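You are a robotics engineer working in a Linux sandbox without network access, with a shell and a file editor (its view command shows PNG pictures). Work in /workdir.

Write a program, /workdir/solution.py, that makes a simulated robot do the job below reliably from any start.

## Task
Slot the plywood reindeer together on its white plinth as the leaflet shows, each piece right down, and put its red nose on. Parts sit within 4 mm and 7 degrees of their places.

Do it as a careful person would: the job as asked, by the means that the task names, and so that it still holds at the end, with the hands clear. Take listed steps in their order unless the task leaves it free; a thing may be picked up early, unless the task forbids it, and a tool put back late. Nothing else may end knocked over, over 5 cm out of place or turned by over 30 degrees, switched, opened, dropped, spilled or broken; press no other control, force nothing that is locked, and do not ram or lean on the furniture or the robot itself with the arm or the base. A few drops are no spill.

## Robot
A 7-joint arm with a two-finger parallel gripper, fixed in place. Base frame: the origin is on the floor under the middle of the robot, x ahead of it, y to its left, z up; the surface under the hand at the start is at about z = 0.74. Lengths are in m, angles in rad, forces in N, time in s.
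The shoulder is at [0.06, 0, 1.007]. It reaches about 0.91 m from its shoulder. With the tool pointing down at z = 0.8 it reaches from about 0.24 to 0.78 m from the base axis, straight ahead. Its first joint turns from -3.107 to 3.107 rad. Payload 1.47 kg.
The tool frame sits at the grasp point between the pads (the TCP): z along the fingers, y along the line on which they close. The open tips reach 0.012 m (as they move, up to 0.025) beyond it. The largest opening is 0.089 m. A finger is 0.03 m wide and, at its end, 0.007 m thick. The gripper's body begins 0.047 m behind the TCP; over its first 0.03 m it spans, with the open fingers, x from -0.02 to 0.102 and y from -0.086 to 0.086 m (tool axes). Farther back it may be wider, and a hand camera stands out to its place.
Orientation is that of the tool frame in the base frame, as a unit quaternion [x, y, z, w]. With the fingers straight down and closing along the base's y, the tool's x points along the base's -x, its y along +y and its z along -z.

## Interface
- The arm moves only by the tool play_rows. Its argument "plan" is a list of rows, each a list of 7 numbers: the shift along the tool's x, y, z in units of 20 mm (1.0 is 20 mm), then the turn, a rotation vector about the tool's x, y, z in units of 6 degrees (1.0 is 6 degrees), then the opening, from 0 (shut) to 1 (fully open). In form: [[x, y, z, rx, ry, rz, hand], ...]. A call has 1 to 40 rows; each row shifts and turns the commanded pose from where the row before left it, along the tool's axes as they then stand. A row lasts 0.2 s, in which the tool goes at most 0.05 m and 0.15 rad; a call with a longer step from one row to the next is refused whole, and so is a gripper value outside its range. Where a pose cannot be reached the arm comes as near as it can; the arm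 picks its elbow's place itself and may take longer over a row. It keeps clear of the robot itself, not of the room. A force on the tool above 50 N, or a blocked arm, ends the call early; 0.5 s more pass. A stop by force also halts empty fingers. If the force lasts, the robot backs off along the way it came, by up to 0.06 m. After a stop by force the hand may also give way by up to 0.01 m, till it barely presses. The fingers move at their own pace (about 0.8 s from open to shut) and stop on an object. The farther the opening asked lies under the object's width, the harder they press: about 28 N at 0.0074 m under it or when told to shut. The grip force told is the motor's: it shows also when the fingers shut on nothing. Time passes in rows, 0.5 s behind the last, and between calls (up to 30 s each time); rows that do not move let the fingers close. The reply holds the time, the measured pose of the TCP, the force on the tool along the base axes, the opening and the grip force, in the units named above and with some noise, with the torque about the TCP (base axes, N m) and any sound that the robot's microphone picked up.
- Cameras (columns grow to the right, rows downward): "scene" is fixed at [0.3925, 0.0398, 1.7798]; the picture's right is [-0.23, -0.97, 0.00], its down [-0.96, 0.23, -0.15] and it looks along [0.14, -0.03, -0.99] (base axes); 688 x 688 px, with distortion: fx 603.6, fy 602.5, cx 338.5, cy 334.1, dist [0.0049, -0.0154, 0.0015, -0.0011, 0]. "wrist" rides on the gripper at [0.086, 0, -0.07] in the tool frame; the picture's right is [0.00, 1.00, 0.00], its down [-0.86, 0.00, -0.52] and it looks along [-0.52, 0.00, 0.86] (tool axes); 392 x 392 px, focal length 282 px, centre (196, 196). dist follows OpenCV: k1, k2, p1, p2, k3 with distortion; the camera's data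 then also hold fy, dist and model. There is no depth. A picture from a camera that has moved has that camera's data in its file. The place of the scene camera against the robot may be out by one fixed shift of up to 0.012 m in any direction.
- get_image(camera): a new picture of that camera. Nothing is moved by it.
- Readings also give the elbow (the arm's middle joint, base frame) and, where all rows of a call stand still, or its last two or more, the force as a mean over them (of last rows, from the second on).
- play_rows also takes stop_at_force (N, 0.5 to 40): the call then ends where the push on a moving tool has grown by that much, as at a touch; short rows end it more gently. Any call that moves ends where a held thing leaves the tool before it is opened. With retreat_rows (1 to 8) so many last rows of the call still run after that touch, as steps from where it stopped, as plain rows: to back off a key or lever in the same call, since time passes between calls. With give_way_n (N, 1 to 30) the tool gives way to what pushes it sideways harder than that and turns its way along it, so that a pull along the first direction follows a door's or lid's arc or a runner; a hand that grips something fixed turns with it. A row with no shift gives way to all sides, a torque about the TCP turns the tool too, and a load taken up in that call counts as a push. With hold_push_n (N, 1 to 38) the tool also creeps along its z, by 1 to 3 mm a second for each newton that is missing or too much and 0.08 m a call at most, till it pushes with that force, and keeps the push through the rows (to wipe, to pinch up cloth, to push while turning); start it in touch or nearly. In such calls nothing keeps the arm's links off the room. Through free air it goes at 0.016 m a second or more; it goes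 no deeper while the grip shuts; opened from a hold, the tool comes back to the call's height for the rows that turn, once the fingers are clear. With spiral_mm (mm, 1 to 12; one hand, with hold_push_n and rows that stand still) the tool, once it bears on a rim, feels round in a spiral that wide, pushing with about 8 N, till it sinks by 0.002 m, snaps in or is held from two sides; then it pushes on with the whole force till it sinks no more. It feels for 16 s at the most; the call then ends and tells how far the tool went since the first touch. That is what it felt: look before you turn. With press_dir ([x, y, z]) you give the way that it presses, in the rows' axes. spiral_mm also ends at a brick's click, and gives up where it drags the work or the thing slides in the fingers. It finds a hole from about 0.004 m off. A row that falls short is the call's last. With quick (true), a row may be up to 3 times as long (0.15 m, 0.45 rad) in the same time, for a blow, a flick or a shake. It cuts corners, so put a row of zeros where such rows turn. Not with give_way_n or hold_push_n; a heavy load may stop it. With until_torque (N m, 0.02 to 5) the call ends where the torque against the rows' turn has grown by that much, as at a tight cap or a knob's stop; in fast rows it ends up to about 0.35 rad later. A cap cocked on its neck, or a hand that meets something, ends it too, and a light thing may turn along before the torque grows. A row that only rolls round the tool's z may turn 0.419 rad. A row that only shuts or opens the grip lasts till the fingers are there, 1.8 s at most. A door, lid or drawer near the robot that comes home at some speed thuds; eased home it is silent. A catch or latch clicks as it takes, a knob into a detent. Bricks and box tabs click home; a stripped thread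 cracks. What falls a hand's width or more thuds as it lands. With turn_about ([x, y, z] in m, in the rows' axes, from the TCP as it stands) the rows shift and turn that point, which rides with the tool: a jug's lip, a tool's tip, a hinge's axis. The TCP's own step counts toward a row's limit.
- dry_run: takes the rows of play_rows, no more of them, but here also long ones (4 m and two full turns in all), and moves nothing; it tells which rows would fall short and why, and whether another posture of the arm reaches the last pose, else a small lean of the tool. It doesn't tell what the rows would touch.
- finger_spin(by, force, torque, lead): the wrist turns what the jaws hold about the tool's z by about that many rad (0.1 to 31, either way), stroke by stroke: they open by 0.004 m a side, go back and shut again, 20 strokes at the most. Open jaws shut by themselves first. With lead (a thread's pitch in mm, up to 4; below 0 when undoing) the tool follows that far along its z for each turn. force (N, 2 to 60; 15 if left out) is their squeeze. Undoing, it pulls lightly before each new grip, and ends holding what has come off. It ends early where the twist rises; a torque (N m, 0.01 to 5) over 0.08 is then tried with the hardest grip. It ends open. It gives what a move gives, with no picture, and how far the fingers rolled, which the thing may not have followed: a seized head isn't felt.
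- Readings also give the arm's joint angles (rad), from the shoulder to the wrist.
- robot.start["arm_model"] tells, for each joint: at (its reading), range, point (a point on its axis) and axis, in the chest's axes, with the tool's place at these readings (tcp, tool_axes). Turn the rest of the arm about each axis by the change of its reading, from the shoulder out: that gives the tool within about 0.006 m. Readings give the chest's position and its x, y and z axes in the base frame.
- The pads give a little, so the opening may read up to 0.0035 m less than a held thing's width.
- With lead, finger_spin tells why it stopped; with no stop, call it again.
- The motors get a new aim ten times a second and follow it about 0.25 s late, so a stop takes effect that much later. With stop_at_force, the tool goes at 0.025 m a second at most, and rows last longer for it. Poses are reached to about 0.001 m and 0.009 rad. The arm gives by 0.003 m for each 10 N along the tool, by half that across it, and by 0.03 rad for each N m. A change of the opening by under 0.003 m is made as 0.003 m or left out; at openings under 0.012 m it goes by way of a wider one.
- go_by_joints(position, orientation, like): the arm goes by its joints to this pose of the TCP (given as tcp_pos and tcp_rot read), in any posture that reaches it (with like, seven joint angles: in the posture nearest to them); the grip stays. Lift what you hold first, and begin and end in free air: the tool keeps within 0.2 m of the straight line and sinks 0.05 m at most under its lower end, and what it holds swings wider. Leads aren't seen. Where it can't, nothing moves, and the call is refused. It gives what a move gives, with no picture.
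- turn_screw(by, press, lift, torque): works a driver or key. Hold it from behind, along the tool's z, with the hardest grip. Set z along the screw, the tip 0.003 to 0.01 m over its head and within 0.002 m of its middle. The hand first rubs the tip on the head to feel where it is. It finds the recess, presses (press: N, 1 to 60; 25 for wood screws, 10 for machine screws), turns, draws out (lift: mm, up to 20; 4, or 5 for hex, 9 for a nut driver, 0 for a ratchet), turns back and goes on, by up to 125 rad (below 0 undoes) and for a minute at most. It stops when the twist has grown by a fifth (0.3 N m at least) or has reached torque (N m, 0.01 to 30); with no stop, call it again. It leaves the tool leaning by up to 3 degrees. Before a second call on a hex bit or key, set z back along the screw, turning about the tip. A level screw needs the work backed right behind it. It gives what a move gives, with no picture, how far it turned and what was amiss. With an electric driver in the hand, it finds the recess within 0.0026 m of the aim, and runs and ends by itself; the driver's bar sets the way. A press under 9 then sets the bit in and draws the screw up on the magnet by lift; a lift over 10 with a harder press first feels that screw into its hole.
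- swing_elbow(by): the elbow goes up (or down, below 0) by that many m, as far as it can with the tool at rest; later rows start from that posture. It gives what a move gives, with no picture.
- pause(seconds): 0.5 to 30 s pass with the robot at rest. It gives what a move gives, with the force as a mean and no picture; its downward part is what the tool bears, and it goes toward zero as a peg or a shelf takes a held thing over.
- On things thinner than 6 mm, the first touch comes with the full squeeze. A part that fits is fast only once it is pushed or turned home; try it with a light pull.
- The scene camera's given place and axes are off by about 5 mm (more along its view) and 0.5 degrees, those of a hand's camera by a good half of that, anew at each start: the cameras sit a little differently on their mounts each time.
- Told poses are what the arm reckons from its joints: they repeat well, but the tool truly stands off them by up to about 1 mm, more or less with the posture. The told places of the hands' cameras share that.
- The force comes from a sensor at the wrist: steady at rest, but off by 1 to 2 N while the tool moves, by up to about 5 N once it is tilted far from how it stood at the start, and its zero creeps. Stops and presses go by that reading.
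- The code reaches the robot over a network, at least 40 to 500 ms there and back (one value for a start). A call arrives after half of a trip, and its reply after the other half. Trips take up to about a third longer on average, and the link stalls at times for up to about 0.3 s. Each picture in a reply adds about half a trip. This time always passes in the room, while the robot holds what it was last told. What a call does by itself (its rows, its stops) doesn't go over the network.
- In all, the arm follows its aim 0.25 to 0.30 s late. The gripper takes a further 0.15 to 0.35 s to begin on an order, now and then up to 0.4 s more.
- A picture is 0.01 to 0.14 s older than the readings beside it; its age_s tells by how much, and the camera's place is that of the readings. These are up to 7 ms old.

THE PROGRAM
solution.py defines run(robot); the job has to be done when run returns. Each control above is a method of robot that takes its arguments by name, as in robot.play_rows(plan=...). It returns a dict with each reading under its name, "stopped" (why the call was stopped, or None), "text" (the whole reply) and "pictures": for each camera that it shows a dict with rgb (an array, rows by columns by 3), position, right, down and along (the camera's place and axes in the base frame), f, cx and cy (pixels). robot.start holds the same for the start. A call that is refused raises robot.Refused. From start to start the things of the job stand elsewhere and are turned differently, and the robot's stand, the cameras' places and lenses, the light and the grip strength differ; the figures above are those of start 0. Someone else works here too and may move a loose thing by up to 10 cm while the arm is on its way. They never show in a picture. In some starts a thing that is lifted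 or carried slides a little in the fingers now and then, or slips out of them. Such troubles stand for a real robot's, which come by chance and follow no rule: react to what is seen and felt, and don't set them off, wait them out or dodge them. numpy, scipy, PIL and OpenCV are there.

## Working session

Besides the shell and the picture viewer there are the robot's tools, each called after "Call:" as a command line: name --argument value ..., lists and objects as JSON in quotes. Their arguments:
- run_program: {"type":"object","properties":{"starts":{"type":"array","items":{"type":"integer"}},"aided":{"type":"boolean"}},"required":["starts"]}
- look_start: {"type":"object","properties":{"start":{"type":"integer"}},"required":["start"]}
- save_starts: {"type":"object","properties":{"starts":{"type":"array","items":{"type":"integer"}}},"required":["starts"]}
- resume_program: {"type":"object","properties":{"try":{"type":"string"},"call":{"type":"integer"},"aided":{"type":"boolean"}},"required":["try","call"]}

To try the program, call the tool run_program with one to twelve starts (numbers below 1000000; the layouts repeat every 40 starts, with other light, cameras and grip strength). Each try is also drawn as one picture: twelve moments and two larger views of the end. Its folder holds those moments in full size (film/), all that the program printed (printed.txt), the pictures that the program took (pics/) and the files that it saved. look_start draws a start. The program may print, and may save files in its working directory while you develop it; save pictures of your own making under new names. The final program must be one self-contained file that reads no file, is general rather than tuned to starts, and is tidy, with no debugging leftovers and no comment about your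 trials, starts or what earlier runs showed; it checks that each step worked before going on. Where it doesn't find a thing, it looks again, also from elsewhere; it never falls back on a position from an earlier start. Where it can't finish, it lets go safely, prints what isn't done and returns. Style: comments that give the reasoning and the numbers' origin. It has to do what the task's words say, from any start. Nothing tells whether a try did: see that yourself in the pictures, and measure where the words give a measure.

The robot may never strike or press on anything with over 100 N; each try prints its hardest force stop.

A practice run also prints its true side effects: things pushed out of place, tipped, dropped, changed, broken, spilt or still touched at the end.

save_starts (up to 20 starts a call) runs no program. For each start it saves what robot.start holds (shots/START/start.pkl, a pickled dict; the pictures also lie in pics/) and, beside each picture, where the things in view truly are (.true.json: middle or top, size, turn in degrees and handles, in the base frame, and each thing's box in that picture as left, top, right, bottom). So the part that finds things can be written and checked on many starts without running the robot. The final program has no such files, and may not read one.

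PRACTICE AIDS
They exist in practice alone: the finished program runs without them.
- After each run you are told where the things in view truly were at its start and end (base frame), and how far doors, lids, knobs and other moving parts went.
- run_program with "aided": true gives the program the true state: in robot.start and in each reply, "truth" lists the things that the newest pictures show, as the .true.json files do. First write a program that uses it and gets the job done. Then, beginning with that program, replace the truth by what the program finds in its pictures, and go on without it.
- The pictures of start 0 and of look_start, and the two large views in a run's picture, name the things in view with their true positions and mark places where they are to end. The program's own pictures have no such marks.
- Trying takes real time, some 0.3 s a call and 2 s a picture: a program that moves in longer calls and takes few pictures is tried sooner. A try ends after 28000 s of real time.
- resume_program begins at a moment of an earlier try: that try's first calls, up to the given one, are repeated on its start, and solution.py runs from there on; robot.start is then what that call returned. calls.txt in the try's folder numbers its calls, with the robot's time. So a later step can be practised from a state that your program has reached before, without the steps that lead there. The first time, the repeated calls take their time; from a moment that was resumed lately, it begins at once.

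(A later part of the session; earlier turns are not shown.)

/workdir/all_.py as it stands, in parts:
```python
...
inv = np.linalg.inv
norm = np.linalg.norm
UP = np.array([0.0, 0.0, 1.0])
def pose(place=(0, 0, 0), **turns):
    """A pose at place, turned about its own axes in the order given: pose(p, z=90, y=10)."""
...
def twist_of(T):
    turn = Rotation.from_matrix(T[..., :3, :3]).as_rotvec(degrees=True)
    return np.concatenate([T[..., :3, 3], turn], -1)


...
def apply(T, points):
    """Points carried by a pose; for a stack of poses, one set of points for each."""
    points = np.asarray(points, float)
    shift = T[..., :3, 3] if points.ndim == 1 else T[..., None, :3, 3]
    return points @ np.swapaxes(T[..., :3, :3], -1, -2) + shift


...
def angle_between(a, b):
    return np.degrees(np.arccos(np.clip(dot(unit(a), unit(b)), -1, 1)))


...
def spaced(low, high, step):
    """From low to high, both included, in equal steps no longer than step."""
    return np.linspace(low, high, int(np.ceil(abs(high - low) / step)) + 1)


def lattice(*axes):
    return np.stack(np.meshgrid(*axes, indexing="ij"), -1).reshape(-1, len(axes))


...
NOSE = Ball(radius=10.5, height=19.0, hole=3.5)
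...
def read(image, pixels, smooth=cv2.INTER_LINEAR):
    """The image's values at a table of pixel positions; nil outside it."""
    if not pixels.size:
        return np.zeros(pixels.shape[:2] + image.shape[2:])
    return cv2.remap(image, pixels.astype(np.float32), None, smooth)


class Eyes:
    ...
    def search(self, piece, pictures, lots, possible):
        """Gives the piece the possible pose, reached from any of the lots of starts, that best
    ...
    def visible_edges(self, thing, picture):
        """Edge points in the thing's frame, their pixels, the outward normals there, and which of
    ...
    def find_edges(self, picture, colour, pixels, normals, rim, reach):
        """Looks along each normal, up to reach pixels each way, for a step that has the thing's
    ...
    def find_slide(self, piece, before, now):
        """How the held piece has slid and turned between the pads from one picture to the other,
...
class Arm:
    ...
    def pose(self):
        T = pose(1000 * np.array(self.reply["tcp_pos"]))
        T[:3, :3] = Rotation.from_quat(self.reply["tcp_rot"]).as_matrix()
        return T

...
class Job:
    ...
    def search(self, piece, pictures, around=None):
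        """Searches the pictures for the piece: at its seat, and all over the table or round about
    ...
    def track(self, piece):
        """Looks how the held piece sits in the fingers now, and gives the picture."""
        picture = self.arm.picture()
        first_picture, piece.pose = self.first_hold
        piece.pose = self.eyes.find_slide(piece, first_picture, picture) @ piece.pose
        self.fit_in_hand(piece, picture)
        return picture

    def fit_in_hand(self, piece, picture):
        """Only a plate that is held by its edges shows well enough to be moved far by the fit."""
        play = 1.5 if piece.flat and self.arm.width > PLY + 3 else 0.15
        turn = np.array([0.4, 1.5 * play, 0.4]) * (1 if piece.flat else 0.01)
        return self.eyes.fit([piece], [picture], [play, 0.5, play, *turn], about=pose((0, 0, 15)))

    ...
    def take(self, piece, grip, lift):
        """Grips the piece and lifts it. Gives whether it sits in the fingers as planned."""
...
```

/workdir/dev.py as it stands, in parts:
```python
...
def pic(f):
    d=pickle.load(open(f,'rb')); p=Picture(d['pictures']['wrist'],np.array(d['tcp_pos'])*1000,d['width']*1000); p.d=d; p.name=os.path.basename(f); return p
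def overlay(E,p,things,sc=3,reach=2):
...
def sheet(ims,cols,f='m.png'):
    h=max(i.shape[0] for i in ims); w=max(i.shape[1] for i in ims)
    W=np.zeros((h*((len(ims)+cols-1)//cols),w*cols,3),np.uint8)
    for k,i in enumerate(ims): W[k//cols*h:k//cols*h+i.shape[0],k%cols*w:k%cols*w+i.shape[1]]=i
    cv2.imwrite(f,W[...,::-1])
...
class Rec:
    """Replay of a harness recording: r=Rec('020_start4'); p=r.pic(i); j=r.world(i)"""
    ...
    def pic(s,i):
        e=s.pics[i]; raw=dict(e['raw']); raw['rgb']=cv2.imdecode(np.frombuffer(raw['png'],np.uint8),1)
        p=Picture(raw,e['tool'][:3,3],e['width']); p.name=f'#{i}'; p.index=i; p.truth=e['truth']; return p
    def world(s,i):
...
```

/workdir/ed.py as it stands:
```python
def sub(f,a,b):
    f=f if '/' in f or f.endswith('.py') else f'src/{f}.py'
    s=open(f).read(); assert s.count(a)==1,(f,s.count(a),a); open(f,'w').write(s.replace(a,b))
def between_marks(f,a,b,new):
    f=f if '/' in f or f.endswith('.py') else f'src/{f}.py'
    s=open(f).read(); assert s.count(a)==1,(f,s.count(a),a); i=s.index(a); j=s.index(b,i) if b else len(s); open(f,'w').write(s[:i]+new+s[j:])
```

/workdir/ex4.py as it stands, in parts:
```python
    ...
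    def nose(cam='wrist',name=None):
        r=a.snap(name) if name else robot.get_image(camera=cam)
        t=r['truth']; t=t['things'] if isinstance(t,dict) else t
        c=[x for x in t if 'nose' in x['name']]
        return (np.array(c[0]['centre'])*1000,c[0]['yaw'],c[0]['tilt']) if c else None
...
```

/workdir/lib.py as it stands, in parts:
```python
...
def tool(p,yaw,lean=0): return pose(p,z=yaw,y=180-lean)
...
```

```bash
cd /workdir && python3 mk.py && python3 lint.py; awk 'length>100' solution.py; cat mk.py; awk '$1>1720 && $1<1860' runs/041_start140/log.txt | cut -c1-210 | grep -v "fit \|guarded" | head -70; ls runs | tail -8
```

```text
missing attr Piece middle 418
import sys,pickle,base64
PARTS=['a_geom','b_kit','c_vision','d_arm','e_plan','f_job']
s=''.join(open(f'/workdir/src/{p}.py').read() for p in PARTS)
for extra in sys.argv[1:]:
    if extra.endswith('.py'): s+=open(extra).read()
    elif '@' in extra:
        run,call=extra.split('@'); d=pickle.load(open(f'/workdir/runs/{run}/rec.pkl','rb'))
        st=next(e['state'] for e in d['pics'] if e['call']>int(call))
        import numpy as np
        def plain(x):
            if isinstance(x,np.ndarray): return x.tolist()
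            if isinstance(x,dict): return {k:plain(v) for k,v in x.items()}
            if isinstance(x,(list,tuple)): return [plain(v) for v in x]
            return x.item() if isinstance(x,np.generic) else x
        s+='\n_RESUME = %r\n'%(plain(dict(st,shoulder=d['shoulder'],call=int(call))),)
    else: s+='\n_DROP = dict(%s)\n'%extra
compile(s,'solution.py','exec'); open('/workdir/solution.py','w').write(s)
1720.5 c946 take -> True  
1720.5 c947 track(nose) -> #236  slid[-0.1  0.1 -0.1] [-0.  0.  0.] nose*: [452.5 359.  774.5] yaw-0.1 tilt0.1 err[-0.5  0.   0.5] T:yaw-114.0 tilt0
1731.3 c950 insert(nose, <SEAT grip(w21 c0 tip[ 0.  -0.   1.5] z[  0.  -0. -10.]) to [631.8 -62.4 951.9] spin-84 lean0>)
1734.0 c952  track(nose) -> #237  slid[0.  0.1 3. ] [-0. -0.  0.] nose*: [632.3 -61.5 952.6] yaw-134.8 tilt0.4 err[0.3 0.5 0.6] T:yaw116.0 tilt32
1736.1 c954  !stopped stopped in row 6: the force on the tool changed by as much as was asked; the commanded pos [-0.9 -0.9  0.8]
1739.9 c956  track(nose) -> #238  slid[-0.   0.1  3. ] [-0.  0.  0.] nose*: [632.7 -62.3 953.9] yaw-134.8 tilt0.4 err[0.7 0.7 0.9] T:yaw116.0 tilt32
1742.0 c958  !stopped stopped in row 6: the force on the tool changed by as much as was asked; the commanded pos [-1.  -1.7  1.3]
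1745.9 c960  track(nose) -> #239  slid[-0. -0.  3.] [-0.  0. -0.] nose*: [632.5 -63.  953.2] yaw-135.2 tilt0.1 err[0.5 1.  0.2] T:yaw116.0 tilt32
1748.0 c962  !stopped stopped in row 6: the force on the tool changed by as much as was asked; the commanded pos [-1.3 -1.4  1.7]
1751.9 c964  track(nose) -> #240  slid[-0.   0.   2.5] [-0.  0.  0.] nose*: [632.4 -65.3 953.8] yaw-134.8 tilt0.4 err[0.4 0.7 0.8] T:yaw116.0 tilt32
1754.0 c966  !stopped stopped in row 9: the force on the tool changed by as much as was asked; the commanded pos [-1.1 -0.8  0.4]
1756.8 c966  release(nose, [632.2 -61.  926.6] spin-8 lean180)
1758.0 c967   grip(28.80) -> None  28.5
1760.2 c968 locate(nose)
1764.3 c971   grip(88.80) -> None  88.5
1768.9 c975  look_at(nose, 2) -> [#241 #242]  
1768.9 c975 locate -> None  nose: [632.4 -57.8 940.2] yaw-135.1 tilt0.1 err[0.4 0.2 1.2] T:yaw115.0 tilt33
1768.9 c975 is_seated(nose) -> False  
1777.9 c981 look_at(nose, 2) -> [#243 #244]  
1794.6 c993 look_at(nose, 4, pitches=[55 68]) -> [#245 #246 #247 #248]  
1794.6 c993 find_axis(nose, [#243 #244 #245 #246 #247 #248]) -> None  nose: [632.3 -57.9 940.2] yaw0.0 tilt0.0 err[0.3 0.1 1.2] T:yaw115.0 tilt33
1794.6 c994 choose(nose) -> <SEAT grip(w21 c0 tip[0.  0.  1.5] z[  0.   0. -10.]) to [631.9 -62.2 952.7] spin-84 lean0>  
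1794.6 c994 take(nose, grip(w21 c0 tip[0.  0.  1.5] z[  0.   0. -10.]), [ 0.  0. 25.])
1797.5 c995  grip(30.00) -> None  30.0
1806.6 c1001  grip(0) -> None  19.4
1809.3 c1003 take -> True  
1809.3 c1004 track(nose) -> #251  slid[ 0.1 -0.   0.1] [-0. -0.  0.] nose*: [632.  -57.3 965.4] yaw-0.3 tilt0.1 err[-0.   0.7  1.4] T:yaw115.0 tilt33
1811.6 c1006 insert(nose, <SEAT grip(w21 c0 tip[0.  0.  1.5] z[  0.   0. -10.]) to [631.9 -62.2 952.7] spin-84 lean0>)
1814.3 c1008  track(nose) -> #252  slid[ 0.  -0.1  0. ] [-0. -0.  0.] nose*: [631.8 -61.7 956.4] yaw0.2 tilt0.4 err[-0.2  0.3  1.4] T:yaw115.0 tilt33
1816.4 c1010  !stopped stopped in row 6: the force on the tool changed by as much as was asked; the commanded pos [-1.6 -1.1  1.4]
1820.1 c1012  track(nose) -> #253  slid[ 0.  -0.2  0. ] [-0. -0.  0.] nose*: [631.8 -62.6 954.6] yaw0.0 tilt0.4 err[-0.2  0.4  0.6] T:yaw115.0 tilt33
1822.2 c1014  !stopped stopped in row 6: the force on the tool changed by as much as was asked; the commanded pos [-1.6 -1.   0.9]
1826.0 c1016  track(nose) -> #254  slid[0. 0. 0.] [-0. -0.  0.] nose*: [632.8 -62.4 954.4] yaw-0.0 tilt0.5 err[0.8 0.6 1.4] T:yaw115.0 tilt33
1828.1 c1018  !stopped stopped in row 6: the force on the tool changed by as much as was asked; the commanded pos [-1.3 -1.5  0.9]
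1832.0 c1020  track(nose) -> #255  slid[ 0. -0.  0.] [-0. -0.  0.] nose*: [632.4 -65.5 953.7] yaw-0.0 tilt0.4 err[0.4 0.5 0.7] T:yaw115.0 tilt33
1836.6 c1022  release(nose, [632.3 -61.4 926.9] spin-128 lean180)
1838.0 c1023   grip(28.40) -> None  28.5
1840.0 c1024 locate(nose)
1843.9 c1027   grip(88.80) -> None  88.9
1848.4 c1031  look_at(nose, 2) -> [#256 #257]  
1848.4 c1031 locate -> None  nose: [632.  -58.  939.8] yaw0.0 tilt0.1 err[-0.   0.   0.8] T:yaw115.0 tilt33
1848.4 c1031 is_seated(nose) -> False  
1856.5 c1037 look_at(nose, 2) -> [#258 #259]  
040_start140
040_start148
041_start140
041_start148
041_start20
041_start22
041_start27
041_start34
```

```bash
cd /workdir && python3 - <<'EOF'
import re,glob,numpy as np
rows=[]
for f in sorted(glob.glob('runs/*/log.txt')):
    prev=None
    for l in open(f):
        if 'take(nose' in l: first=None
        m=re.search(r'track\(nose\).*slid\[(.*?)\].*nose\*: .*?tilt([\d.]+)(?:.*T:yaw\S+ tilt(\d+))?',l)
        if m:
            s=np.array(m.group(1).split(),float); rows.append((f.split('/')[1],l.split()[0],round(np.linalg.norm(s),1),m.group(2),m.group(3)))
print(len(rows)); import collections
print(collections.Counter(min(int(r[2]*2)/2,5) for r in rows))
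last=None
for r in rows:
    bad=r[4] is not None and abs(float(r[3])-float(r[4]))>8 and float(r[3])<10
    if (r[2]>0.9 or bad) and (r[0],r[4])!=last: print(r); last=(r[0],r[4])
EOF
```

```text
309
Counter({0.0: 292, 5: 6, 0.5: 5, 3.0: 3, 2.5: 2, 1.5: 1})
('030_start6', '2161.1', np.float64(1.5), '102.1', '49')
('034_start27', '459.6', np.float64(45.0), '0.2', '1')
('034_start28', '565.2', np.float64(0.1), '0.2', '56')
('037_start20', '856.6', np.float64(0.1), '0.3', '55')
('037_start22', '740.0', np.float64(0.0), '0.1', '56')
('037_start22', '789.0', np.float64(0.5), '0.2', '53')
('037_start34', '1078.5', np.float64(2.5), '89.2', '86')
('038_start20', '1230.1', np.float64(0.0), '5.1', '61')
('041_start140', '1734.0', np.float64(3.0), '0.4', '32')
('041_start140', '1809.3', np.float64(0.1), '0.1', '33')
('041_start140', '1973.3', np.float64(0.0), '0.2', '32')
('041_start148', '1597.8', np.float64(7.0), '0.4', '63')
('041_start148', '1602.8', np.float64(8.0), '0.4', '52')
('041_start148', '1618.5', np.float64(7.6), '0.3', '47')
```

```bash
cd /workdir && awk '$1>1570 && $1<1800' runs/041_start148/log.txt | cut -c1-200 | grep -v "fit \|guarded\|grip(" | head -70; echo; awk '$1>440 && $1<480' runs/034_start27/log.txt | cut -c1-200 | grep -v "guarded\|grip(" | head -30
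```

```text
1585.1 c974 take -> True  
1585.1 c975 track(nose) -> #239  slid[0. 0. 0.] [ 0. -0.  0.] nose*: [401.2 311.6 775.3] yaw-0.3 tilt0.1 err[0.2 0.6 1.3] T:yaw-25.0 tilt0
1597.8 c980  track(nose) -> #240  slid[0.1 0.3 7. ] [-0. -0. -0.] nose*: [ 582.6 -112.3  947.2] yaw-134.7 tilt0.4 err[0.6 0.7 3.2] T:yaw-167.0 tilt63
1599.5 c982  !stopped stopped in row 5: the force on the tool changed by as much as was asked; the commanded pos [ 0.  -0.3 -0.8]
1602.8 c984  track(nose) -> #241  slid[0.  0.1 8. ] [-0. -0. -0.] nose*: [ 583.1 -112.7  954.6] yaw-135.2 tilt0.4 err[0.1 1.3 1.6] T:yaw-164.0 tilt52
1604.6 c986  !stopped stopped in row 6: the force on the tool changed by as much as was asked; the commanded pos [ 0.  -0.6 -0.1]
1608.0 c988  track(nose) -> #242  slid[-0.   0.   8.4] [-0.  0. -0.] nose*: [ 583.  -112.8  953.8] yaw-134.6 tilt0.2 err[-0.   1.2  0.8] T:yaw-164.0 tilt52
1609.7 c990  !stopped stopped in row 6: the force on the tool changed by as much as was asked; the commanded pos [-0.1 -1.6  1. ]
1613.2 c992  track(nose) -> #243  slid[0.  0.1 8. ] [-0. -0. -0.] nose*: [ 583.3 -114.7  954.7] yaw-134.5 tilt0.3 err[0.3 1.3 1.7] T:yaw-164.0 tilt52
1614.9 c994  !stopped stopped in row 6: the force on the tool changed by as much as was asked; the commanded pos [ 0.2 -0.3 -0.8]
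1618.5 c996  track(nose) -> #244  slid[0.1 0.2 7.6] [ 0. -0. -0.] nose*: [ 583.  -111.8  954. ] yaw-134.7 tilt0.3 err[0.  1.2 2. ] T:yaw-163.0 tilt47
1620.2 c998  !stopped stopped in row 10: the force on the tool changed by as much as was asked; the commanded po [-0.3 -0.7  0.5]
1622.7 c998  release(nose, [ 585.  -112.9  927.2] spin58 lean180)
1626.1 c1000 locate(nose)
1633.8 c1007  look_at(nose, 2) -> [#245 #246]  
1633.8 c1007  search(nose, [#245 #246]) -> 0.71  nose: [585.7 -94.4 928.8] yaw-93.6 tilt9.2 err[ 0.7  6.6 -8.2] T:yaw-161.0 tilt35
1646.2 c1019  look_at(nose, 4) -> [#247 #248 #249 #250]  
1646.2 c1019 locate -> None (2.4s) nose: [585.1 -99.7 937.9] yaw-93.6 tilt9.2 err[0.1 1.3 0.9] T:yaw-161.0 tilt35
1646.2 c1019 is_seated(nose) -> False  
1653.2 c1025 look_at(nose, 2) -> [#251 #252]  
1666.4 c1037 look_at(nose, 4, pitches=[55 68]) -> [#253 #254 #255 #256]  
1666.4 c1037 find_axis(nose, [#251 #252 #253 #254 #255 #256]) -> None  nose: [ 584.5 -100.6  936.9] yaw-39.9 tilt87.7 err[-0.5  0.4 -0.1] T:yaw-161.0 tilt35
1686.6 c1047 take -> True  
1686.6 c1048 track(nose) -> #259  slid[-0.  0. -0.] [-0. -0. -0.] nose*: [ 584.7 -101.9  961.9] yaw-40.2 tilt87.7 err[-0.3 -0.9 -0.1] T:yaw-161.0 tilt35
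1686.6 c1048 FAKE SLIDE
1696.9 c1052  track(nose) -> #260  slid[-0.1  0.  -0.1] [-0. -0. -0.] nose*: [ 401.4 -139.8  792.7] yaw-62.3 tilt27.5 err[-0.6  1.2  0.7] T:yaw96.0 tilt49
1702.0 c1054  release(nose, [ 401.4 -143.8  742.6] spin76 lean153)
1705.7 c1056 locate(nose)
1715.1 c1063  look_at(nose, 2) -> [#261 #262]  
1715.1 c1063 locate -> None  nose: [ 408.5 -141.2  751.6] yaw-62.3 tilt27.5 err[-0.5  0.8  1.6] T:yaw76.0 tilt88
1715.1 c1063 is_seated(nose) -> False  
1725.4 c1069 look_at(nose, 2) -> [#263 #264]  
1746.8 c1082 look_at(nose, 4, pitches=[55 68]) -> [#265 #266 #267 #268]  
1746.8 c1082 find_axis(nose, [#263 #264 #265 #266 #267 #268]) -> None  nose: [ 409.5 -142.   750.7] yaw86.7 tilt93.9 err[0.5 0.  0.7] T:yaw76.0 tilt88
1766.2 c1092 take -> True  
1766.2 c1093 track(nose) -> #271  slid[0.1 0.  0.1] [-0. -0.  0.] nose*: [ 408.9 -141.8  775.5] yaw87.5 tilt94.2 err[-0.1  0.2  1.5] T:yaw76.0 tilt88
1771.3 c1096  track(nose) -> #272  slid[ 0.1 -0.   0.1] [-0. -0.  0.] nose*: [ 402.2 -140.2  791.9] yaw64.3 tilt33.7 err[ 0.2 -0.2 -0.1] T:yaw155.0 tilt28
1776.4 c1098  release(nose, [ 399.  -142.5  744. ] spin-136 lean146)
1779.8 c1100 locate(nose)
1792.9 c1107  look_at(nose, 2) -> [#273 #274]  
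1792.9 c1107 locate -> None  nose: [ 400.2 -141.5  750.5] yaw64.9 tilt34.2 err[0.2 0.5 1.5] T:yaw158.0 tilt0
1792.9 c1107 is_seated(nose) -> False  

 440.7 c227  fit nose [#56] 0.92 moved[ 0.1  0.6 -0.  -0.  -0.   0. ]
 447.4 c231  fit nose [#57] 0.42 moved[-0.1  0.  -0.1  0.  -0.  -0. ]
 450.1 c232 take -> True  
 450.1 c233  fit nose [#58] 0.61 moved[-0.1 -0.  -0.1  0.  -0.   0. ]
 450.1 c233 track(nose) -> #58  slid[-0.1 -0.  -0.1] [ 0. -0.  0.] nose*: [ 737.1 -214.2  791.1] yaw116.3 tilt0.3 err[ 0.1 -0.2  0.1] T:yaw-83.0 tilt0
 459.6 c237   fit nose [#59] 0.00 moved[-0. -0. -0. -0. -0.  0.]
 459.6 c237  track(nose) -> #59  slid[ 0.2 -0.  45. ] [-0. -0.  0.] nose*: [ 631.5 -112.2  910.3] yaw44.6 tilt0.2 err[  0.5  -0.2 -47.7] T:yaw-155.0 tilt1
 459.6 c237  fit plinth++++++ [#59] 0.67 moved[ 0.7 -1.   0.4  0.2 -0.1  0.1]
 459.6 c237  fit body [#59] 0.57 moved[-0.3  0.  -0.   0.2 -0.   0.1]
 468.9 c239  release(nose, [ 631.3 -112.9  925.8] spin-161 lean180)
 472.2 c241 locate(nose)
```

```bash
cd /workdir && cat > t49.py <<'EOF'
# all recorded nose carries: slide as measured now, against the true tilt change
from dev import *
from multiprocessing import Pool
def one(run):
    out=[]
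    try: r=Rec(run)
    except Exception: return out
    first=None
    for i,e in enumerate(r.pics):
        th=e['state']['things']
        if 'nose' not in th or not th['nose'][1] or 'seated' not in e['state']: first=None; continue
        try: j=r.world(i)
        except Exception: return out
        n=j.by['nose']; p=r.pic(i); tr=[x for x in p.truth or [] if 'nose' in x['name']]
        if first is None:
            j.fit_in_hand(n,p); first=(p,n.pose); continue
        j.first_hold=first; j.arm.picture=lambda:p; j.track(n)
        s=norm(n.pose[:3,3]-first[1][:3,3]); T=p.tool@n.pose
        out.append((run,i,round(s,1),round(angle_between(T[:3,2],UP)),tr and tr[0].get('tilt'), tr and round(norm(apply(T,n.middle)-np.array(tr[0]['centre'])*1000),1)))
    return out
if __name__=='__main__':
    runs=sorted(f.split('/')[1] for pat in sys.argv[1:] for f in glob.glob(f'runs/{pat}/rec.pkl'))
    with Pool(2) as P: rows=sum(P.map(one,runs),[])
    print(len(rows),np.histogram([r[2] for r in rows],[0,.3,.6,1,1.5,2,3,10,50]))
    for r in rows:
        if r[2]>0.9: print(r)
EOF
OMP_NUM_THREADS=1 timeout 570 python3 t49.py "03*" "04*"
```

```text
301 (array([282,   7,   0,   0,   1,   2,   8,   1]), array([ 0. ,  0.3,  0.6,  1. ,  1.5,  2. ,  3. , 10. , 50. ]))
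('030_start6', 354, np.float64(1.5), 102, 49, np.float64(2.2))
('034_start27', 59, np.float64(45.0), 0, 1, np.float64(48.7))
('037_start34', 165, np.float64(2.5), 89, 86, np.float64(0.6))
('041_start140', 237, np.float64(3.0), 0, 32, np.float64(0.7))
('041_start140', 238, np.float64(3.0), 0, 32, np.float64(0.9))
('041_start140', 239, np.float64(3.0), 0, 32, np.float64(1.3))
('041_start140', 240, np.float64(2.5), 0, 32, np.float64(0.8))
('041_start148', 240, np.float64(7.0), 0, 63, np.float64(2.3))
('041_start148', 241, np.float64(8.0), 0, 52, np.float64(1.4))
('041_start148', 242, np.float64(8.4), 0, 52, np.float64(1.2))
('041_start148', 243, np.float64(8.0), 0, 52, np.float64(1.5))
('041_start148', 244, np.float64(7.6), 0, 47, np.float64(1.5))
```

```bash
cd /workdir && cat > t50.py <<'EOF'
from dev import *
r=Rec('034_start27'); j=r.world(57); n=j.by['nose']; print(n.held)
a=r.pic(57); j.fit_in_hand(n,a); b=r.pic(59); E=j.eyes
points, pixels, normals, rim = E.visible_edges(n, a)
offset, trust = E.find_edges(a, n.colour, pixels, normals, rim, 3)
useful = (abs(normals[:, 1]) > 0.5) & (trust > 0.05)
found=(pixels+offset[:,None]*normals)[useful]
print(len(points),useful.sum()); print(read(a.steps,found[None])[0]); print(read(b.steps,found[None])[0])
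print(twist_of(E.find_slide(n,a,b)), j.fit_in_hand(n,b))
sheet([overlay(E,p,[n],2) for p in (a,r.pic(58),b)],3)
EOF
python3 t50.py
```

```text
True
38 38
[0.8  0.83 0.82 0.82 0.81 0.81 0.77 0.77 0.75 0.75 0.78 0.79 0.79 0.82 0.82 0.83 0.8  0.72 0.49 0.6  0.59 0.64 0.61 0.61 0.63 0.58 0.59 0.59 0.62 0.66 0.66 0.61 0.63
 0.66 0.67 0.63 0.5  0.58]
[0.21 0.12 0.16 0.21 0.3  0.19 0.33 0.51 0.71 0.73 0.56 0.44 0.22 0.3  0.33 0.3  0.21 0.28 0.2  0.12 0.16 0.11 0.12 0.3  0.43 0.22 0.14 0.36 0.16 0.18 0.5  0.57 0.44
 0.14 0.2  0.06 0.16 0.25]
[ 0.18  0.   45.    0.    0.    0.  ] 0.05
```

View /workdir/m.png

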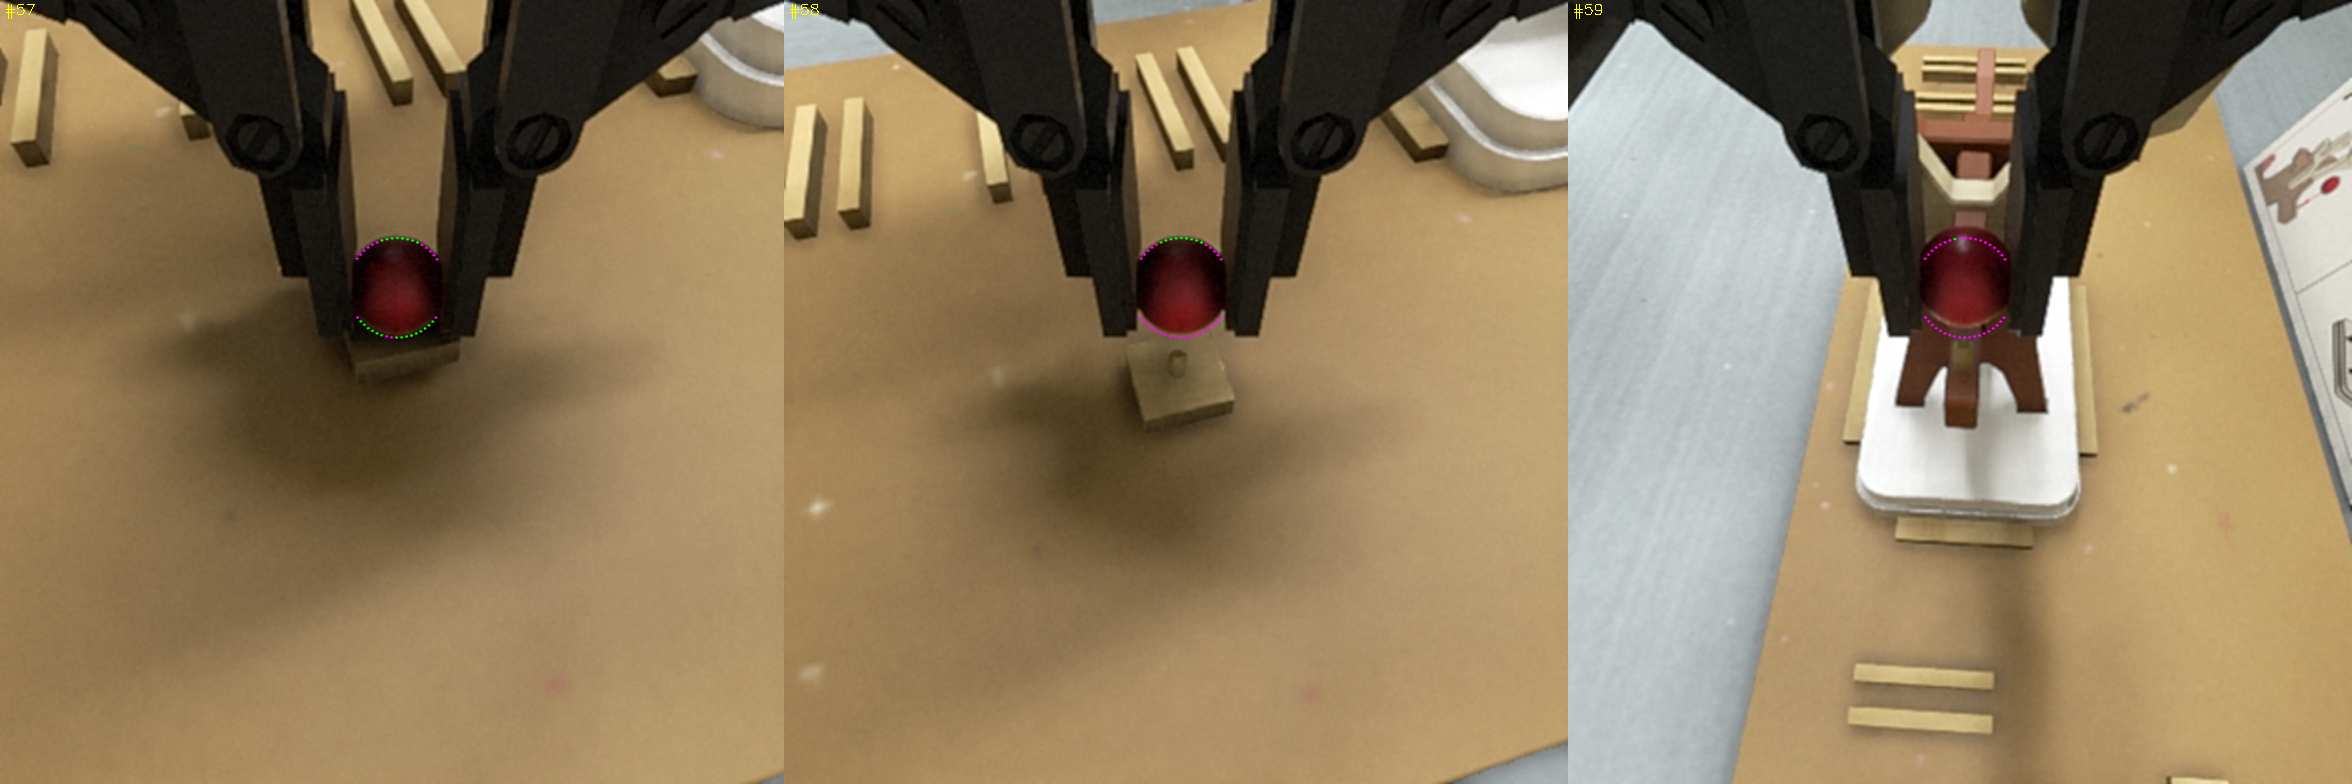

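```bash
cd /workdir && python3 - <<'EOF'
from ed import sub
sub('c_vision','''        # After 45 mm even the deepest grip would have lost it.
        turns = spaced(-20, 20, 1) * piece.flat
        fall, blend, turn = lattice(spaced(0, 45, 0.5), (0, 0.5, 1), turns).T
''','''        # After 45 mm even the deepest grip would have lost a plate, and after 10 mm the nose.
        most, turns = (45, spaced(-20, 20, 1)) if piece.flat else (10, [0])
        fall, blend, turn = lattice(spaced(0, most, 0.5), (0, 0.5, 1), turns).T
''')
EOF
sed -i 's/out.append((run,i,round(s,1),/ag=j.fit_in_hand(n,p); out.append((run,i,round(s,1),round(ag,2),/; s/if r\[2\]>0.9: print(r)/if r[2]>0.9 or r[3]<0.45: print(r)/' t49.py; OMP_NUM_THREADS=1 timeout 570 python3 t49.py "03*" "04*"
```

```text
301 (array([283,   7,   0,   0,   1,   2,   8,   0]), array([ 0. ,  0.3,  0.6,  1. ,  1.5,  2. ,  3. , 10. , 50. ]))
('030_start0', 92, np.float64(0.0), np.float64(0.0), 0, 0, np.float64(1.6))
('030_start6', 159, np.float64(0.1), np.float64(0.2), 148, 147, np.float64(1.3))
('030_start6', 160, np.float64(0.1), np.float64(0.26), 73, 71, np.float64(0.7))
('030_start6', 238, np.float64(0.1), np.float64(0.4), 145, 147, np.float64(1.4))
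('030_start6', 316, np.float64(0.0), np.float64(0.4), 21, 16, np.float64(0.8))
('030_start6', 329, np.float64(0.2), np.float64(0.11), 177, 89, np.float64(1.4))
('030_start6', 330, np.float64(0.2), np.float64(0.26), 102, 92, np.float64(2.6))
('030_start6', 354, np.float64(1.5), np.float64(1.0), 102, 49, np.float64(2.2))
('030_start6', 434, np.float64(0.1), np.float64(0.43), 170, 68, np.float64(1.2))
('030_start6', 435, np.float64(0.4), np.float64(0.36), 96, 121, np.float64(0.7))
('030_start7', 116, np.float64(0.2), np.float64(0.39), 0, 0, np.float64(1.2))
('032_start18', 58, np.float64(0.1), np.float64(0.33), 0, 1, np.float64(1.1))
('032_start18', 59, np.float64(0.0), np.float64(0.0), 0, 1, np.float64(2.5))
('032_start23', 58, np.float64(0.0), np.float64(0.0), 0, 1, np.float64(1.4))
('032_start23', 59, np.float64(0.4), np.float64(0.28), 0, 1, np.float64(1.6))
('033_start15', 35, np.float64(0.0), np.float64(0.02), 0, 0, np.float64(1.8))
('034_start27', 59, np.float64(0.0), np.float64(0.05), 0, 1, np.float64(3.7))
('034_start32', 58, np.float64(0.1), np.float64(0.22), 0, 0, np.float64(1.0))
('034_start33', 92, np.float64(0.1), np.float64(0.29), 51, 55, np.float64(0.8))
('034_start33', 133, np.float64(0.0), np.float64(0.11), 0, 0, np.float64(1.7))
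('034_start33', 134, np.float64(0.3), np.float64(0.2), 0, 1, np.float64(2.1))
('036_start30', 144, np.float64(0.1), np.float64(0.35), 0, 0, np.float64(1.8))
('036_start34', 147, np.float64(0.1), np.float64(0.02), 14, 13, np.float64(1.1))
('037_start20', 80, np.float64(0.1), np.float64(0.33), 0, 0, np.float64(1.7))
('037_start20', 109, np.float64(0.1), np.float64(0.38), 0, 55, np.float64(1.3))
('037_start22', 127, np.float64(0.1), np.float64(0.44), 0, 56, np.float64(1.8))
('037_start22', 128, np.float64(0.1), np.float64(0.41), 0, 56, np.float64(1.8))
('037_start22', 129, np.float64(0.5), np.float64(0.23), 0, 53, np.float64(0.2))
('037_start30', 117, np.float64(0.1), np.float64(0.32), 0, 1, np.float64(1.7))
('037_start30', 118, np.float64(0.0), np.float64(0.0), 0, 0, np.float64(3.2))
('037_start34', 164, np.float64(0.0), np.float64(0.05), 147, 145, np.float64(3.6))
('037_start34', 165, np.float64(2.5), np.float64(0.12), 89, 86, np.float64(0.6))
('037_start34', 188, np.float64(0.1), np.float64(0.32), 54, 56, np.float64(1.4))
('037_start34', 189, np.float64(0.1), np.float64(0.05), 9, 11, np.float64(1.6))
('038_start20', 29, np.float64(0.0), np.float64(0.0), 5, 61, np.float64(34.4))
('041_start140', 164, np.float64(0.0), np.float64(0.0), 0, 1, np.float64(39.3))
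('041_start140', 181, np.float64(0.1), np.float64(0.4), 142, 141, np.float64(1.9))
('041_start140', 205, np.float64(0.1), np.float64(0.17), 57, 57, np.float64(2.1))
('041_start140', 206, np.float64(0.0), np.float64(0.08), 7, 4, np.float64(2.9))
('041_start140', 218, np.float64(0.0), np.float64(0.0), 0, 1, np.float64(2.0))
('041_start140', 219, np.float64(0.0), np.float64(0.08), 0, 1, np.float64(2.1))
('041_start140', 237, np.float64(3.0), np.float64(0.62), 0, 32, np.float64(0.7))
('041_start140', 238, np.float64(3.0), np.float64(0.76), 0, 32, np.float64(0.9))
('041_start140', 239, np.float64(3.0), np.float64(0.8), 0, 32, np.float64(1.3))
('041_start140', 240, np.float64(2.5), np.float64(0.68), 0, 32, np.float64(0.8))
('041_start140', 282, np.float64(0.0), np.float64(0.0), 0, 32, np.float64(3.3))
('041_start140', 283, np.float64(0.0), np.float64(0.0), 0, 32, np.float64(3.0))
('041_start148', 240, np.float64(7.0), np.float64(0.81), 0, 63, np.float64(2.3))
('041_start148', 241, np.float64(8.0), np.float64(0.79), 0, 52, np.float64(1.4))
('041_start148', 242, np.float64(8.4), np.float64(0.75), 0, 52, np.float64(1.2))
('041_start148', 243, np.float64(8.0), np.float64(0.85), 0, 52, np.float64(1.5))
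('041_start148', 244, np.float64(7.6), np.float64(0.78), 0, 47, np.float64(1.5))
```

```bash
cd /workdir && grep -n "#16[0-6]" runs/041_start140/log.txt | head -3; awk '/c6[5-8][0-9] /' runs/041_start140/log.txt | cut -c1-220 | head -50; grep -B8 -A12 "\-> #29 " runs/038_start20/log.txt | cut -c1-220
```

```text
549:1163.4 c654  fit nose [#160] 1.00 moved[ 0.1  0.2 -0.1  0.   0.   0. ]
552:1169.7 c658  fit nose [#161] 0.62 moved[ 0.  0.  0.  0. -0.  0.]
554:1172.4 c660  fit nose [#162] 0.70 moved[-0.1  0.  -0.  -0.   0.   0. ]
1154.5 c650 choose(nose) -> <SEAT grip(w21 c0 tip[ 0.  -0.   1.5] z[  0.  -0. -10.]) to [631.9 -62.3 952. ] spin-84 lean0>  
1154.5 c650 take(nose, grip(w21 c0 tip[ 0.  -0.   1.5] z[  0.  -0. -10.]), [ 0.  0. 25.])
1158.1 c651  grip(30.00) -> None  29.6
1163.4 c654  fit nose [#160] 1.00 moved[ 0.1  0.2 -0.1  0.   0.   0. ]
1168.3 c656  guarded False off [ 0.2  0.8 -0.2] [-1.7 -0.6 -0.4]
1169.7 c657  grip(0) -> None  19.4
1169.7 c658  fit nose [#161] 0.62 moved[ 0.  0.  0.  0. -0.  0.]
1172.4 c659 take -> True  
1172.4 c660  fit nose [#162] 0.70 moved[-0.1  0.  -0.  -0.   0.   0. ]
1172.4 c660 track(nose) -> #162  slid[-0.1  0.  -0. ] [-0.  0.  0.] nose*: [453.3 360.6 775.7] yaw-0.2 tilt0.5 err[0.3 0.6 0.7] T:yaw-25.0 tilt0
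1172.4 c660 fit nose [#162] 0.70 moved[-0.  0. -0. -0.  0. -0.]
1183.2 c663 put_aside(nose)
1190.6 c667   fit nose [#163] 0.47 moved[-0.1  0.  -0.  -0.   0.  -0. ]
1190.6 c667  track(nose) -> #163  slid[-0.1  0.  -0. ] [-0.  0. -0.] nose*: [ 559.3   -0.5 1082.9] yaw-45.1 tilt0.1 err[0.3 0.5 0.9] T:yaw-69.0 tilt0
1196.6 c669  set_down(nose, <REST grip(w19 c0 tip[0.6 0.6 1.4] z[  0.   0. -10.]) to [453.8 360.9 767.2] spin7 lean0>)
1196.6 c670    fit nose [#164] 0.00 moved[ 0.  0.  0.  0. -0.  0.]
1196.6 c670   track(nose) -> #164  slid[0. 0. 0.] [ 0. -0.  0.] nose*: [452.6 361.7 790.7] yaw0.3 tilt0.5 err[ -0.4   0.7 -38.3] T:yaw-22.0 tilt1
1199.2 c671   guarded False off [-0.6 -0.3  0.3] [-1.3 -0.8 -0.3]
1202.2 c672   guarded False off [-0.   0.4  0.3] [-1.2 -0.8 -0.3]
1202.2 c672   release(nose, [453.2 360.6 740.6] spin6 lean180)
1204.2 c673 look_round()
1209.7 c677    !sound ['heard: thud']
1211.7 c677   grip(88.80) -> None  88.5
1215.0 c583  guarded False off [-0.1 -0.3  0.4] [-0.1  0.  -0.1]
1216.8 c584  grip(0) -> None  19.7
1216.8 c585  fit nose [#27] 0.65 moved[0. 0. 0. 0. 0. 0.]
1219.9 c586 take -> True  
1219.9 c587  fit nose [#28] 1.00 moved[ 0.1 -0.   0.2  0.   0.  -0. ]
1219.9 c587 track(nose) -> #28  slid[ 0.1 -0.   0.2] [ 0.  0. -0.] nose*: [493.6  -1.6 776.6] yaw4.7 tilt57.3 err[ 0.6 -0.6  1.6] T:yaw143.0 tilt55
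1230.1 c589 set_down(nose, <REST grip(w21 c27 tip[-2.6  9.9  4. ] z[ -1.   0. -10.]) to [458.4 367.3 771.8] spin6 lean0>)
1230.1 c590   fit nose [#29] 0.00 moved[ 0. -0.  0.  0.  0. -0.]
1230.1 c590  track(nose) -> #29  slid[ 0. -0.  0.] [ 0.  0. -0.] nose*: [450.  359.4 792.4] yaw-57.4 tilt5.1 err[  5.    5.4 -32.6] T:yaw86.0 tilt61
1232.8 c591  guarded False off [-0.3  0.2  0. ] [ 0.4 -0.1 -0.5]
1236.1 c592  guarded False off [-0.8  0.4  0.1] [ 0.4 -0.1 -0.3]
1236.1 c592  release(nose, [450.7 360.  742.4] spin44 lean175)
1237.7 c593   grip(29.10) -> None  29.6
1240.1 c594 locate(nose)
1245.0 c597   grip(88.80) -> None  88.7
1250.8 c601  look_at(nose, 2) -> [#30 #31]  
1250.8 c601  fit nose [#30 #31] 1.00 moved[-4.3 -1.5  0.7 -0.   0.   0. ]
1250.8 c601 locate -> None  nose: [446.2 359.3 752.6] yaw-57.4 tilt4.8 err[0.2 1.3 2.6] T:yaw139.0 tilt88
1250.8 c601 is_seated(nose) -> False  
1260.6 c607 look_at(nose, 2) -> [#32 #33]  
1287.0 c620 look_at(nose, 4, pitches=[55 68]) -> [#34 #35 #36 #37]  
```

```bash
cd /workdir && cat > t51.py <<'EOF'
from dev import *
ims=[]
for run,I in (('038_start20',(28,29)),('041_start140',(163,164,165))):
    r=Rec(run)
    for i in I:
        j=r.world(i); p=r.pic(i); n=j.by['nose']; ims.append(overlay(j.eyes,p,[n],1.3))
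        tr=[x for x in p.truth or [] if 'nose' in x['name']]
        print(run,i,r.pics[i]['width'],tr and apply(inv(p.tool),np.array(tr[0]['centre'])*1000), n.held and n.place)
sheet(ims,5)
EOF
python3 t51.py; sed -n '660,680p' runs/041_start140/calls.txt | cut -c1-200
```

```text
038_start20 28 19.7 [-11.13  -0.59  21.09] [-10.28   0.02  20.46]
038_start20 29 20.1 [-17.66   0.16 -13.13] [-10.14  -0.02  20.64]
041_start140 163 19.400000000000002 [-1.18  0.48 17.7 ] [-0.85  0.07 17.82]
041_start140 164 19.8 [ -0.91   0.47 -21.4 ] [-0.82  0.03 17.85]
041_start140 165 88.5 [-206.4  -398.65  280.23] False
660 1172.7 s get_image
661 1173.3 s dry_run
662 1182.1 s play_rows
663 1183.2 s play_rows
664 1186.7 s play_rows
665 1189.3 s go_by_joints
666 1190.6 s pause
667 1190.9 s get_image
668 1192.2 s dry_run
669 1196.6 s play_rows
670 1196.9 s get_image
671 1199.2 s play_rows
672 1202.2 s play_rows
673 1204.2 s play_rows
674 1206.9 s play_rows
675 1208.3 s go_by_joints
676 1209.7 s pause
677 1211.7 s play_rows
678 1213.8 s go_by_joints
679 1215.1 s pause
680 1215.4 s get_image
```

View /workdir/m.png

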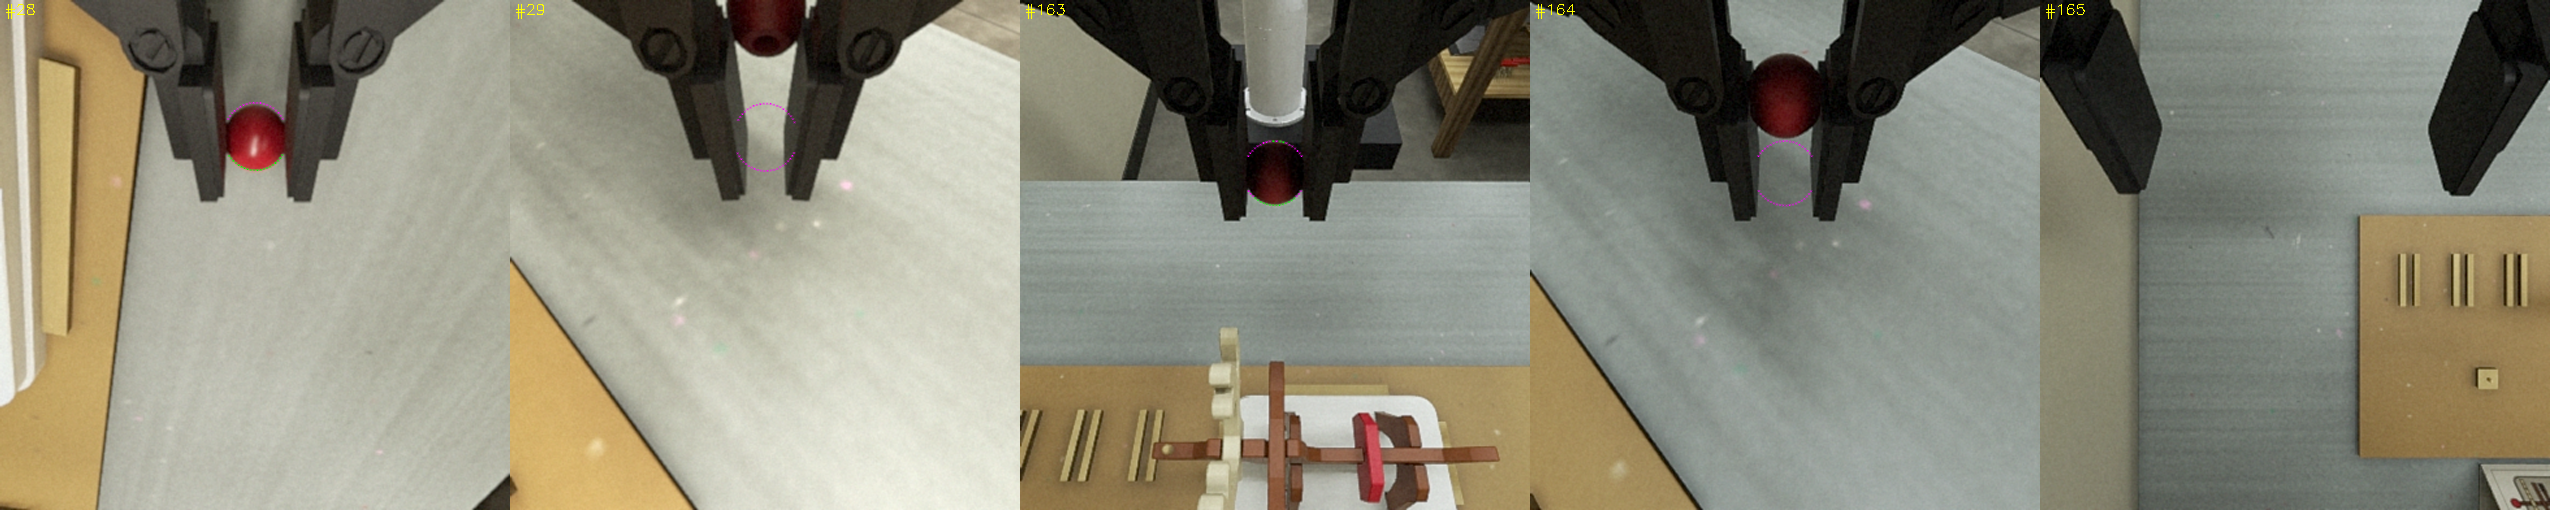

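```bash
cd /workdir && cat > t52.py <<'EOF'
from dev import *
from multiprocessing import Pool
def one(run):
    out=[]
    try: r=Rec(run)
    except Exception: return out
    cur=None
    for i,e in enumerate(r.pics):
        th=e['state']['things']
        if 'nose' not in th or not th['nose'][1]: cur=None; continue
        tr=[x for x in e['truth'] or [] if 'nose' in x['name']]
        if not tr: continue
        q=apply(inv(e['tool']),np.array(tr[0]['centre'])*1000)
        if cur is None: cur=[run,i,apply(th['nose'][0],NOSE.centre),q,[]]; out.append(cur)
        else: cur[4].append((q-cur[3],e['width'],tr[0].get('tilt')))
    return out
if __name__=='__main__':
    np.set_printoptions(precision=1)
    runs=sorted(f.split('/')[1] for pat in sys.argv[1:] for f in glob.glob(f'runs/{pat}/rec.pkl'))
    with Pool(2) as P: rows=[r for r in sum(P.map(one,runs),[]) if r[4]]
    d=np.array([r[4][min(1,len(r[4])-1)][0] for r in rows]); print(len(rows),np.percentile(d,[5,25,50,75,95],axis=0))
    for r in rows:
        if max(norm(x[0]) for x in r[4])>1.7: print(r[0],r[1],'hold',r[2],*[f'{x[0]} w{x[1]:.1f} t{x[2]}' for x in r[4][:4]])
EOF
OMP_NUM_THREADS=1 timeout 570 python3 t52.py "02*" "03*" "04*"
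```

```text
157 [[-1.  -1.  -1.1]
 [-0.2 -0.5 -0.6]
 [ 0.1 -0.  -0.2]
 [ 0.6  0.4  0.2]
 [ 1.5  1.   1. ]]
020_start4 61 hold [ 0.  -0.  18.1] [-1.   1.4  0.4] w19.5 t0
023_start21 97 hold [ 0.   0.  18.1] [-1.8  2.  -0.6] w20.0 t0
029_start21 57 hold [-0.1  0.  19.9] [-0.  -0.1 -0.6] w20.0 t1 [-1.2  1.7  0.1] w20.0 t1
029_start4 57 hold [-0.7 -0.  17.9] [-0.2 -0.6  0.1] w20.1 t0 [-1.7  0.7 -0.2] w20.1 t0
030_start6 108 hold [ 2.5 -0.  24.9] [ 0.7 -1.1 -0.2] w18.8 t121 [ 2.2 -0.9  0.6] w18.4 t48
030_start6 132 hold [ 3.   0.  23.7] [ 0.  -0.2  0.2] w20.0 t88 [ 1.9 -0.9  0.9] w19.6 t4
030_start6 187 hold [-0.5 -0.  17.5] [0.7 0.2 0.2] w21.2 t127 [ 2.3 -0.4  1.2] w21.2 t74
030_start6 254 hold [ 1.5  0.  21.4] [0.3 0.2 0.8] w19.2 t147 [ 1.5 -1.   1.5] w19.2 t68
030_start6 352 hold [ 1.7 -0.  20.7] [0.2 0.  0.6] w20.4 t56 [ 2.6 -0.7  2.1] w19.6 t49
030_start6 366 hold [ 1.8 -0.  21.3] [ 0.5 -0.4 -0.1] w19.2 t124 [ 1.5 -0.7  0.6] w19.2 t49
030_start6 404 hold [ 1.7  0.  21.3] [-0.2  0.3  0.1] w20.4 t88 [ 0.9 -1.2  1. ] w20.4 t130
032_start18 57 hold [ 0.5 -0.  18. ] [-0.1  0.3 -0.7] w19.2 t1 [ 0.2 -0.3 -3.4] w19.2 t1
034_start27 57 hold [ 4.8 -0.  19.4] [-0.4 -0.6 -0.4] w19.2 t0 [-0.2 -0.1 -3.1] w19.2 t1
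034_start33 132 hold [ 0.3  0.  19.4] [ 0.4 -0.2 -2. ] w19.1 t0 [ 0.1 -0.5 -2.4] w19.1 t1
037_start20 96 hold [-9.4  0.  19.7] [0.6 0.1 0.4] w20.4 t0 [2.2 0.1 0.1] w20.4 t59
037_start30 116 hold [-0.1 -0.  19. ] [ 0.3  0.7 -0.4] w19.5 t1 [ 0.7  0.1 -2.2] w19.1 t0
038_start20 27 hold [-10.3  -0.   20.4] [ 0.4  0.1 -0.4] w19.7 t55 [ -6.2   0.9 -34.6] w20.1 t61
038_start20 51 hold [-9.9 -0.  20.1] [ 0.   1.  -0.3] w19.7 t56 [-1.7 -0.2 -0.4] w19.7 t11
040_start140 76 hold [-0.3  0.  18.3] [ 0.7  0.  -0.3] w19.8 t1 [ 1.5 -1.  -0.4] w19.8 t1
041_start140 161 hold [-0.8  0.  17.9] [-0.1 -0.2 -0.7] w19.4 t0 [ 0.2  0.  -0.5] w19.4 t0 [  0.6   0.  -39.6] w19.8 t1
041_start140 216 hold [-0.9  0.  19. ] [ 0.7 -0.7 -0.5] w19.4 t1 [ 0.7  0.2 -2. ] w19.4 t1 [ 1.  -0.4 -2.2] w19.4 t1
041_start140 235 hold [-0.4  0.  17.9] [-0.3 -0.1 -0.5] w19.4 t0 [ 0.  -0.2  2.6] w19.8 t32 [0.1 0.2 2.9] w19.8 t32 [ 0.4 -0.1  2.2] w19.8 t32
041_start140 280 hold [ 0.4 -0.  18.3] [ 0.3 -0.1  0.2] w19.4 t33 [-0.5 -0.4 -3.1] w19.4 t32 [-1.5  0.1 -2.7] w19.4 t32
041_start148 238 hold [ 0.6  0.  18. ] [-0.5 -0.2 -0.3] w19.2 t0 [0.8 0.4 8.5] w19.2 t63 [ 1.3 -0.3  7.9] w19.2 t52 [ 1.2 -0.5  7.6] w19.2 t52
```

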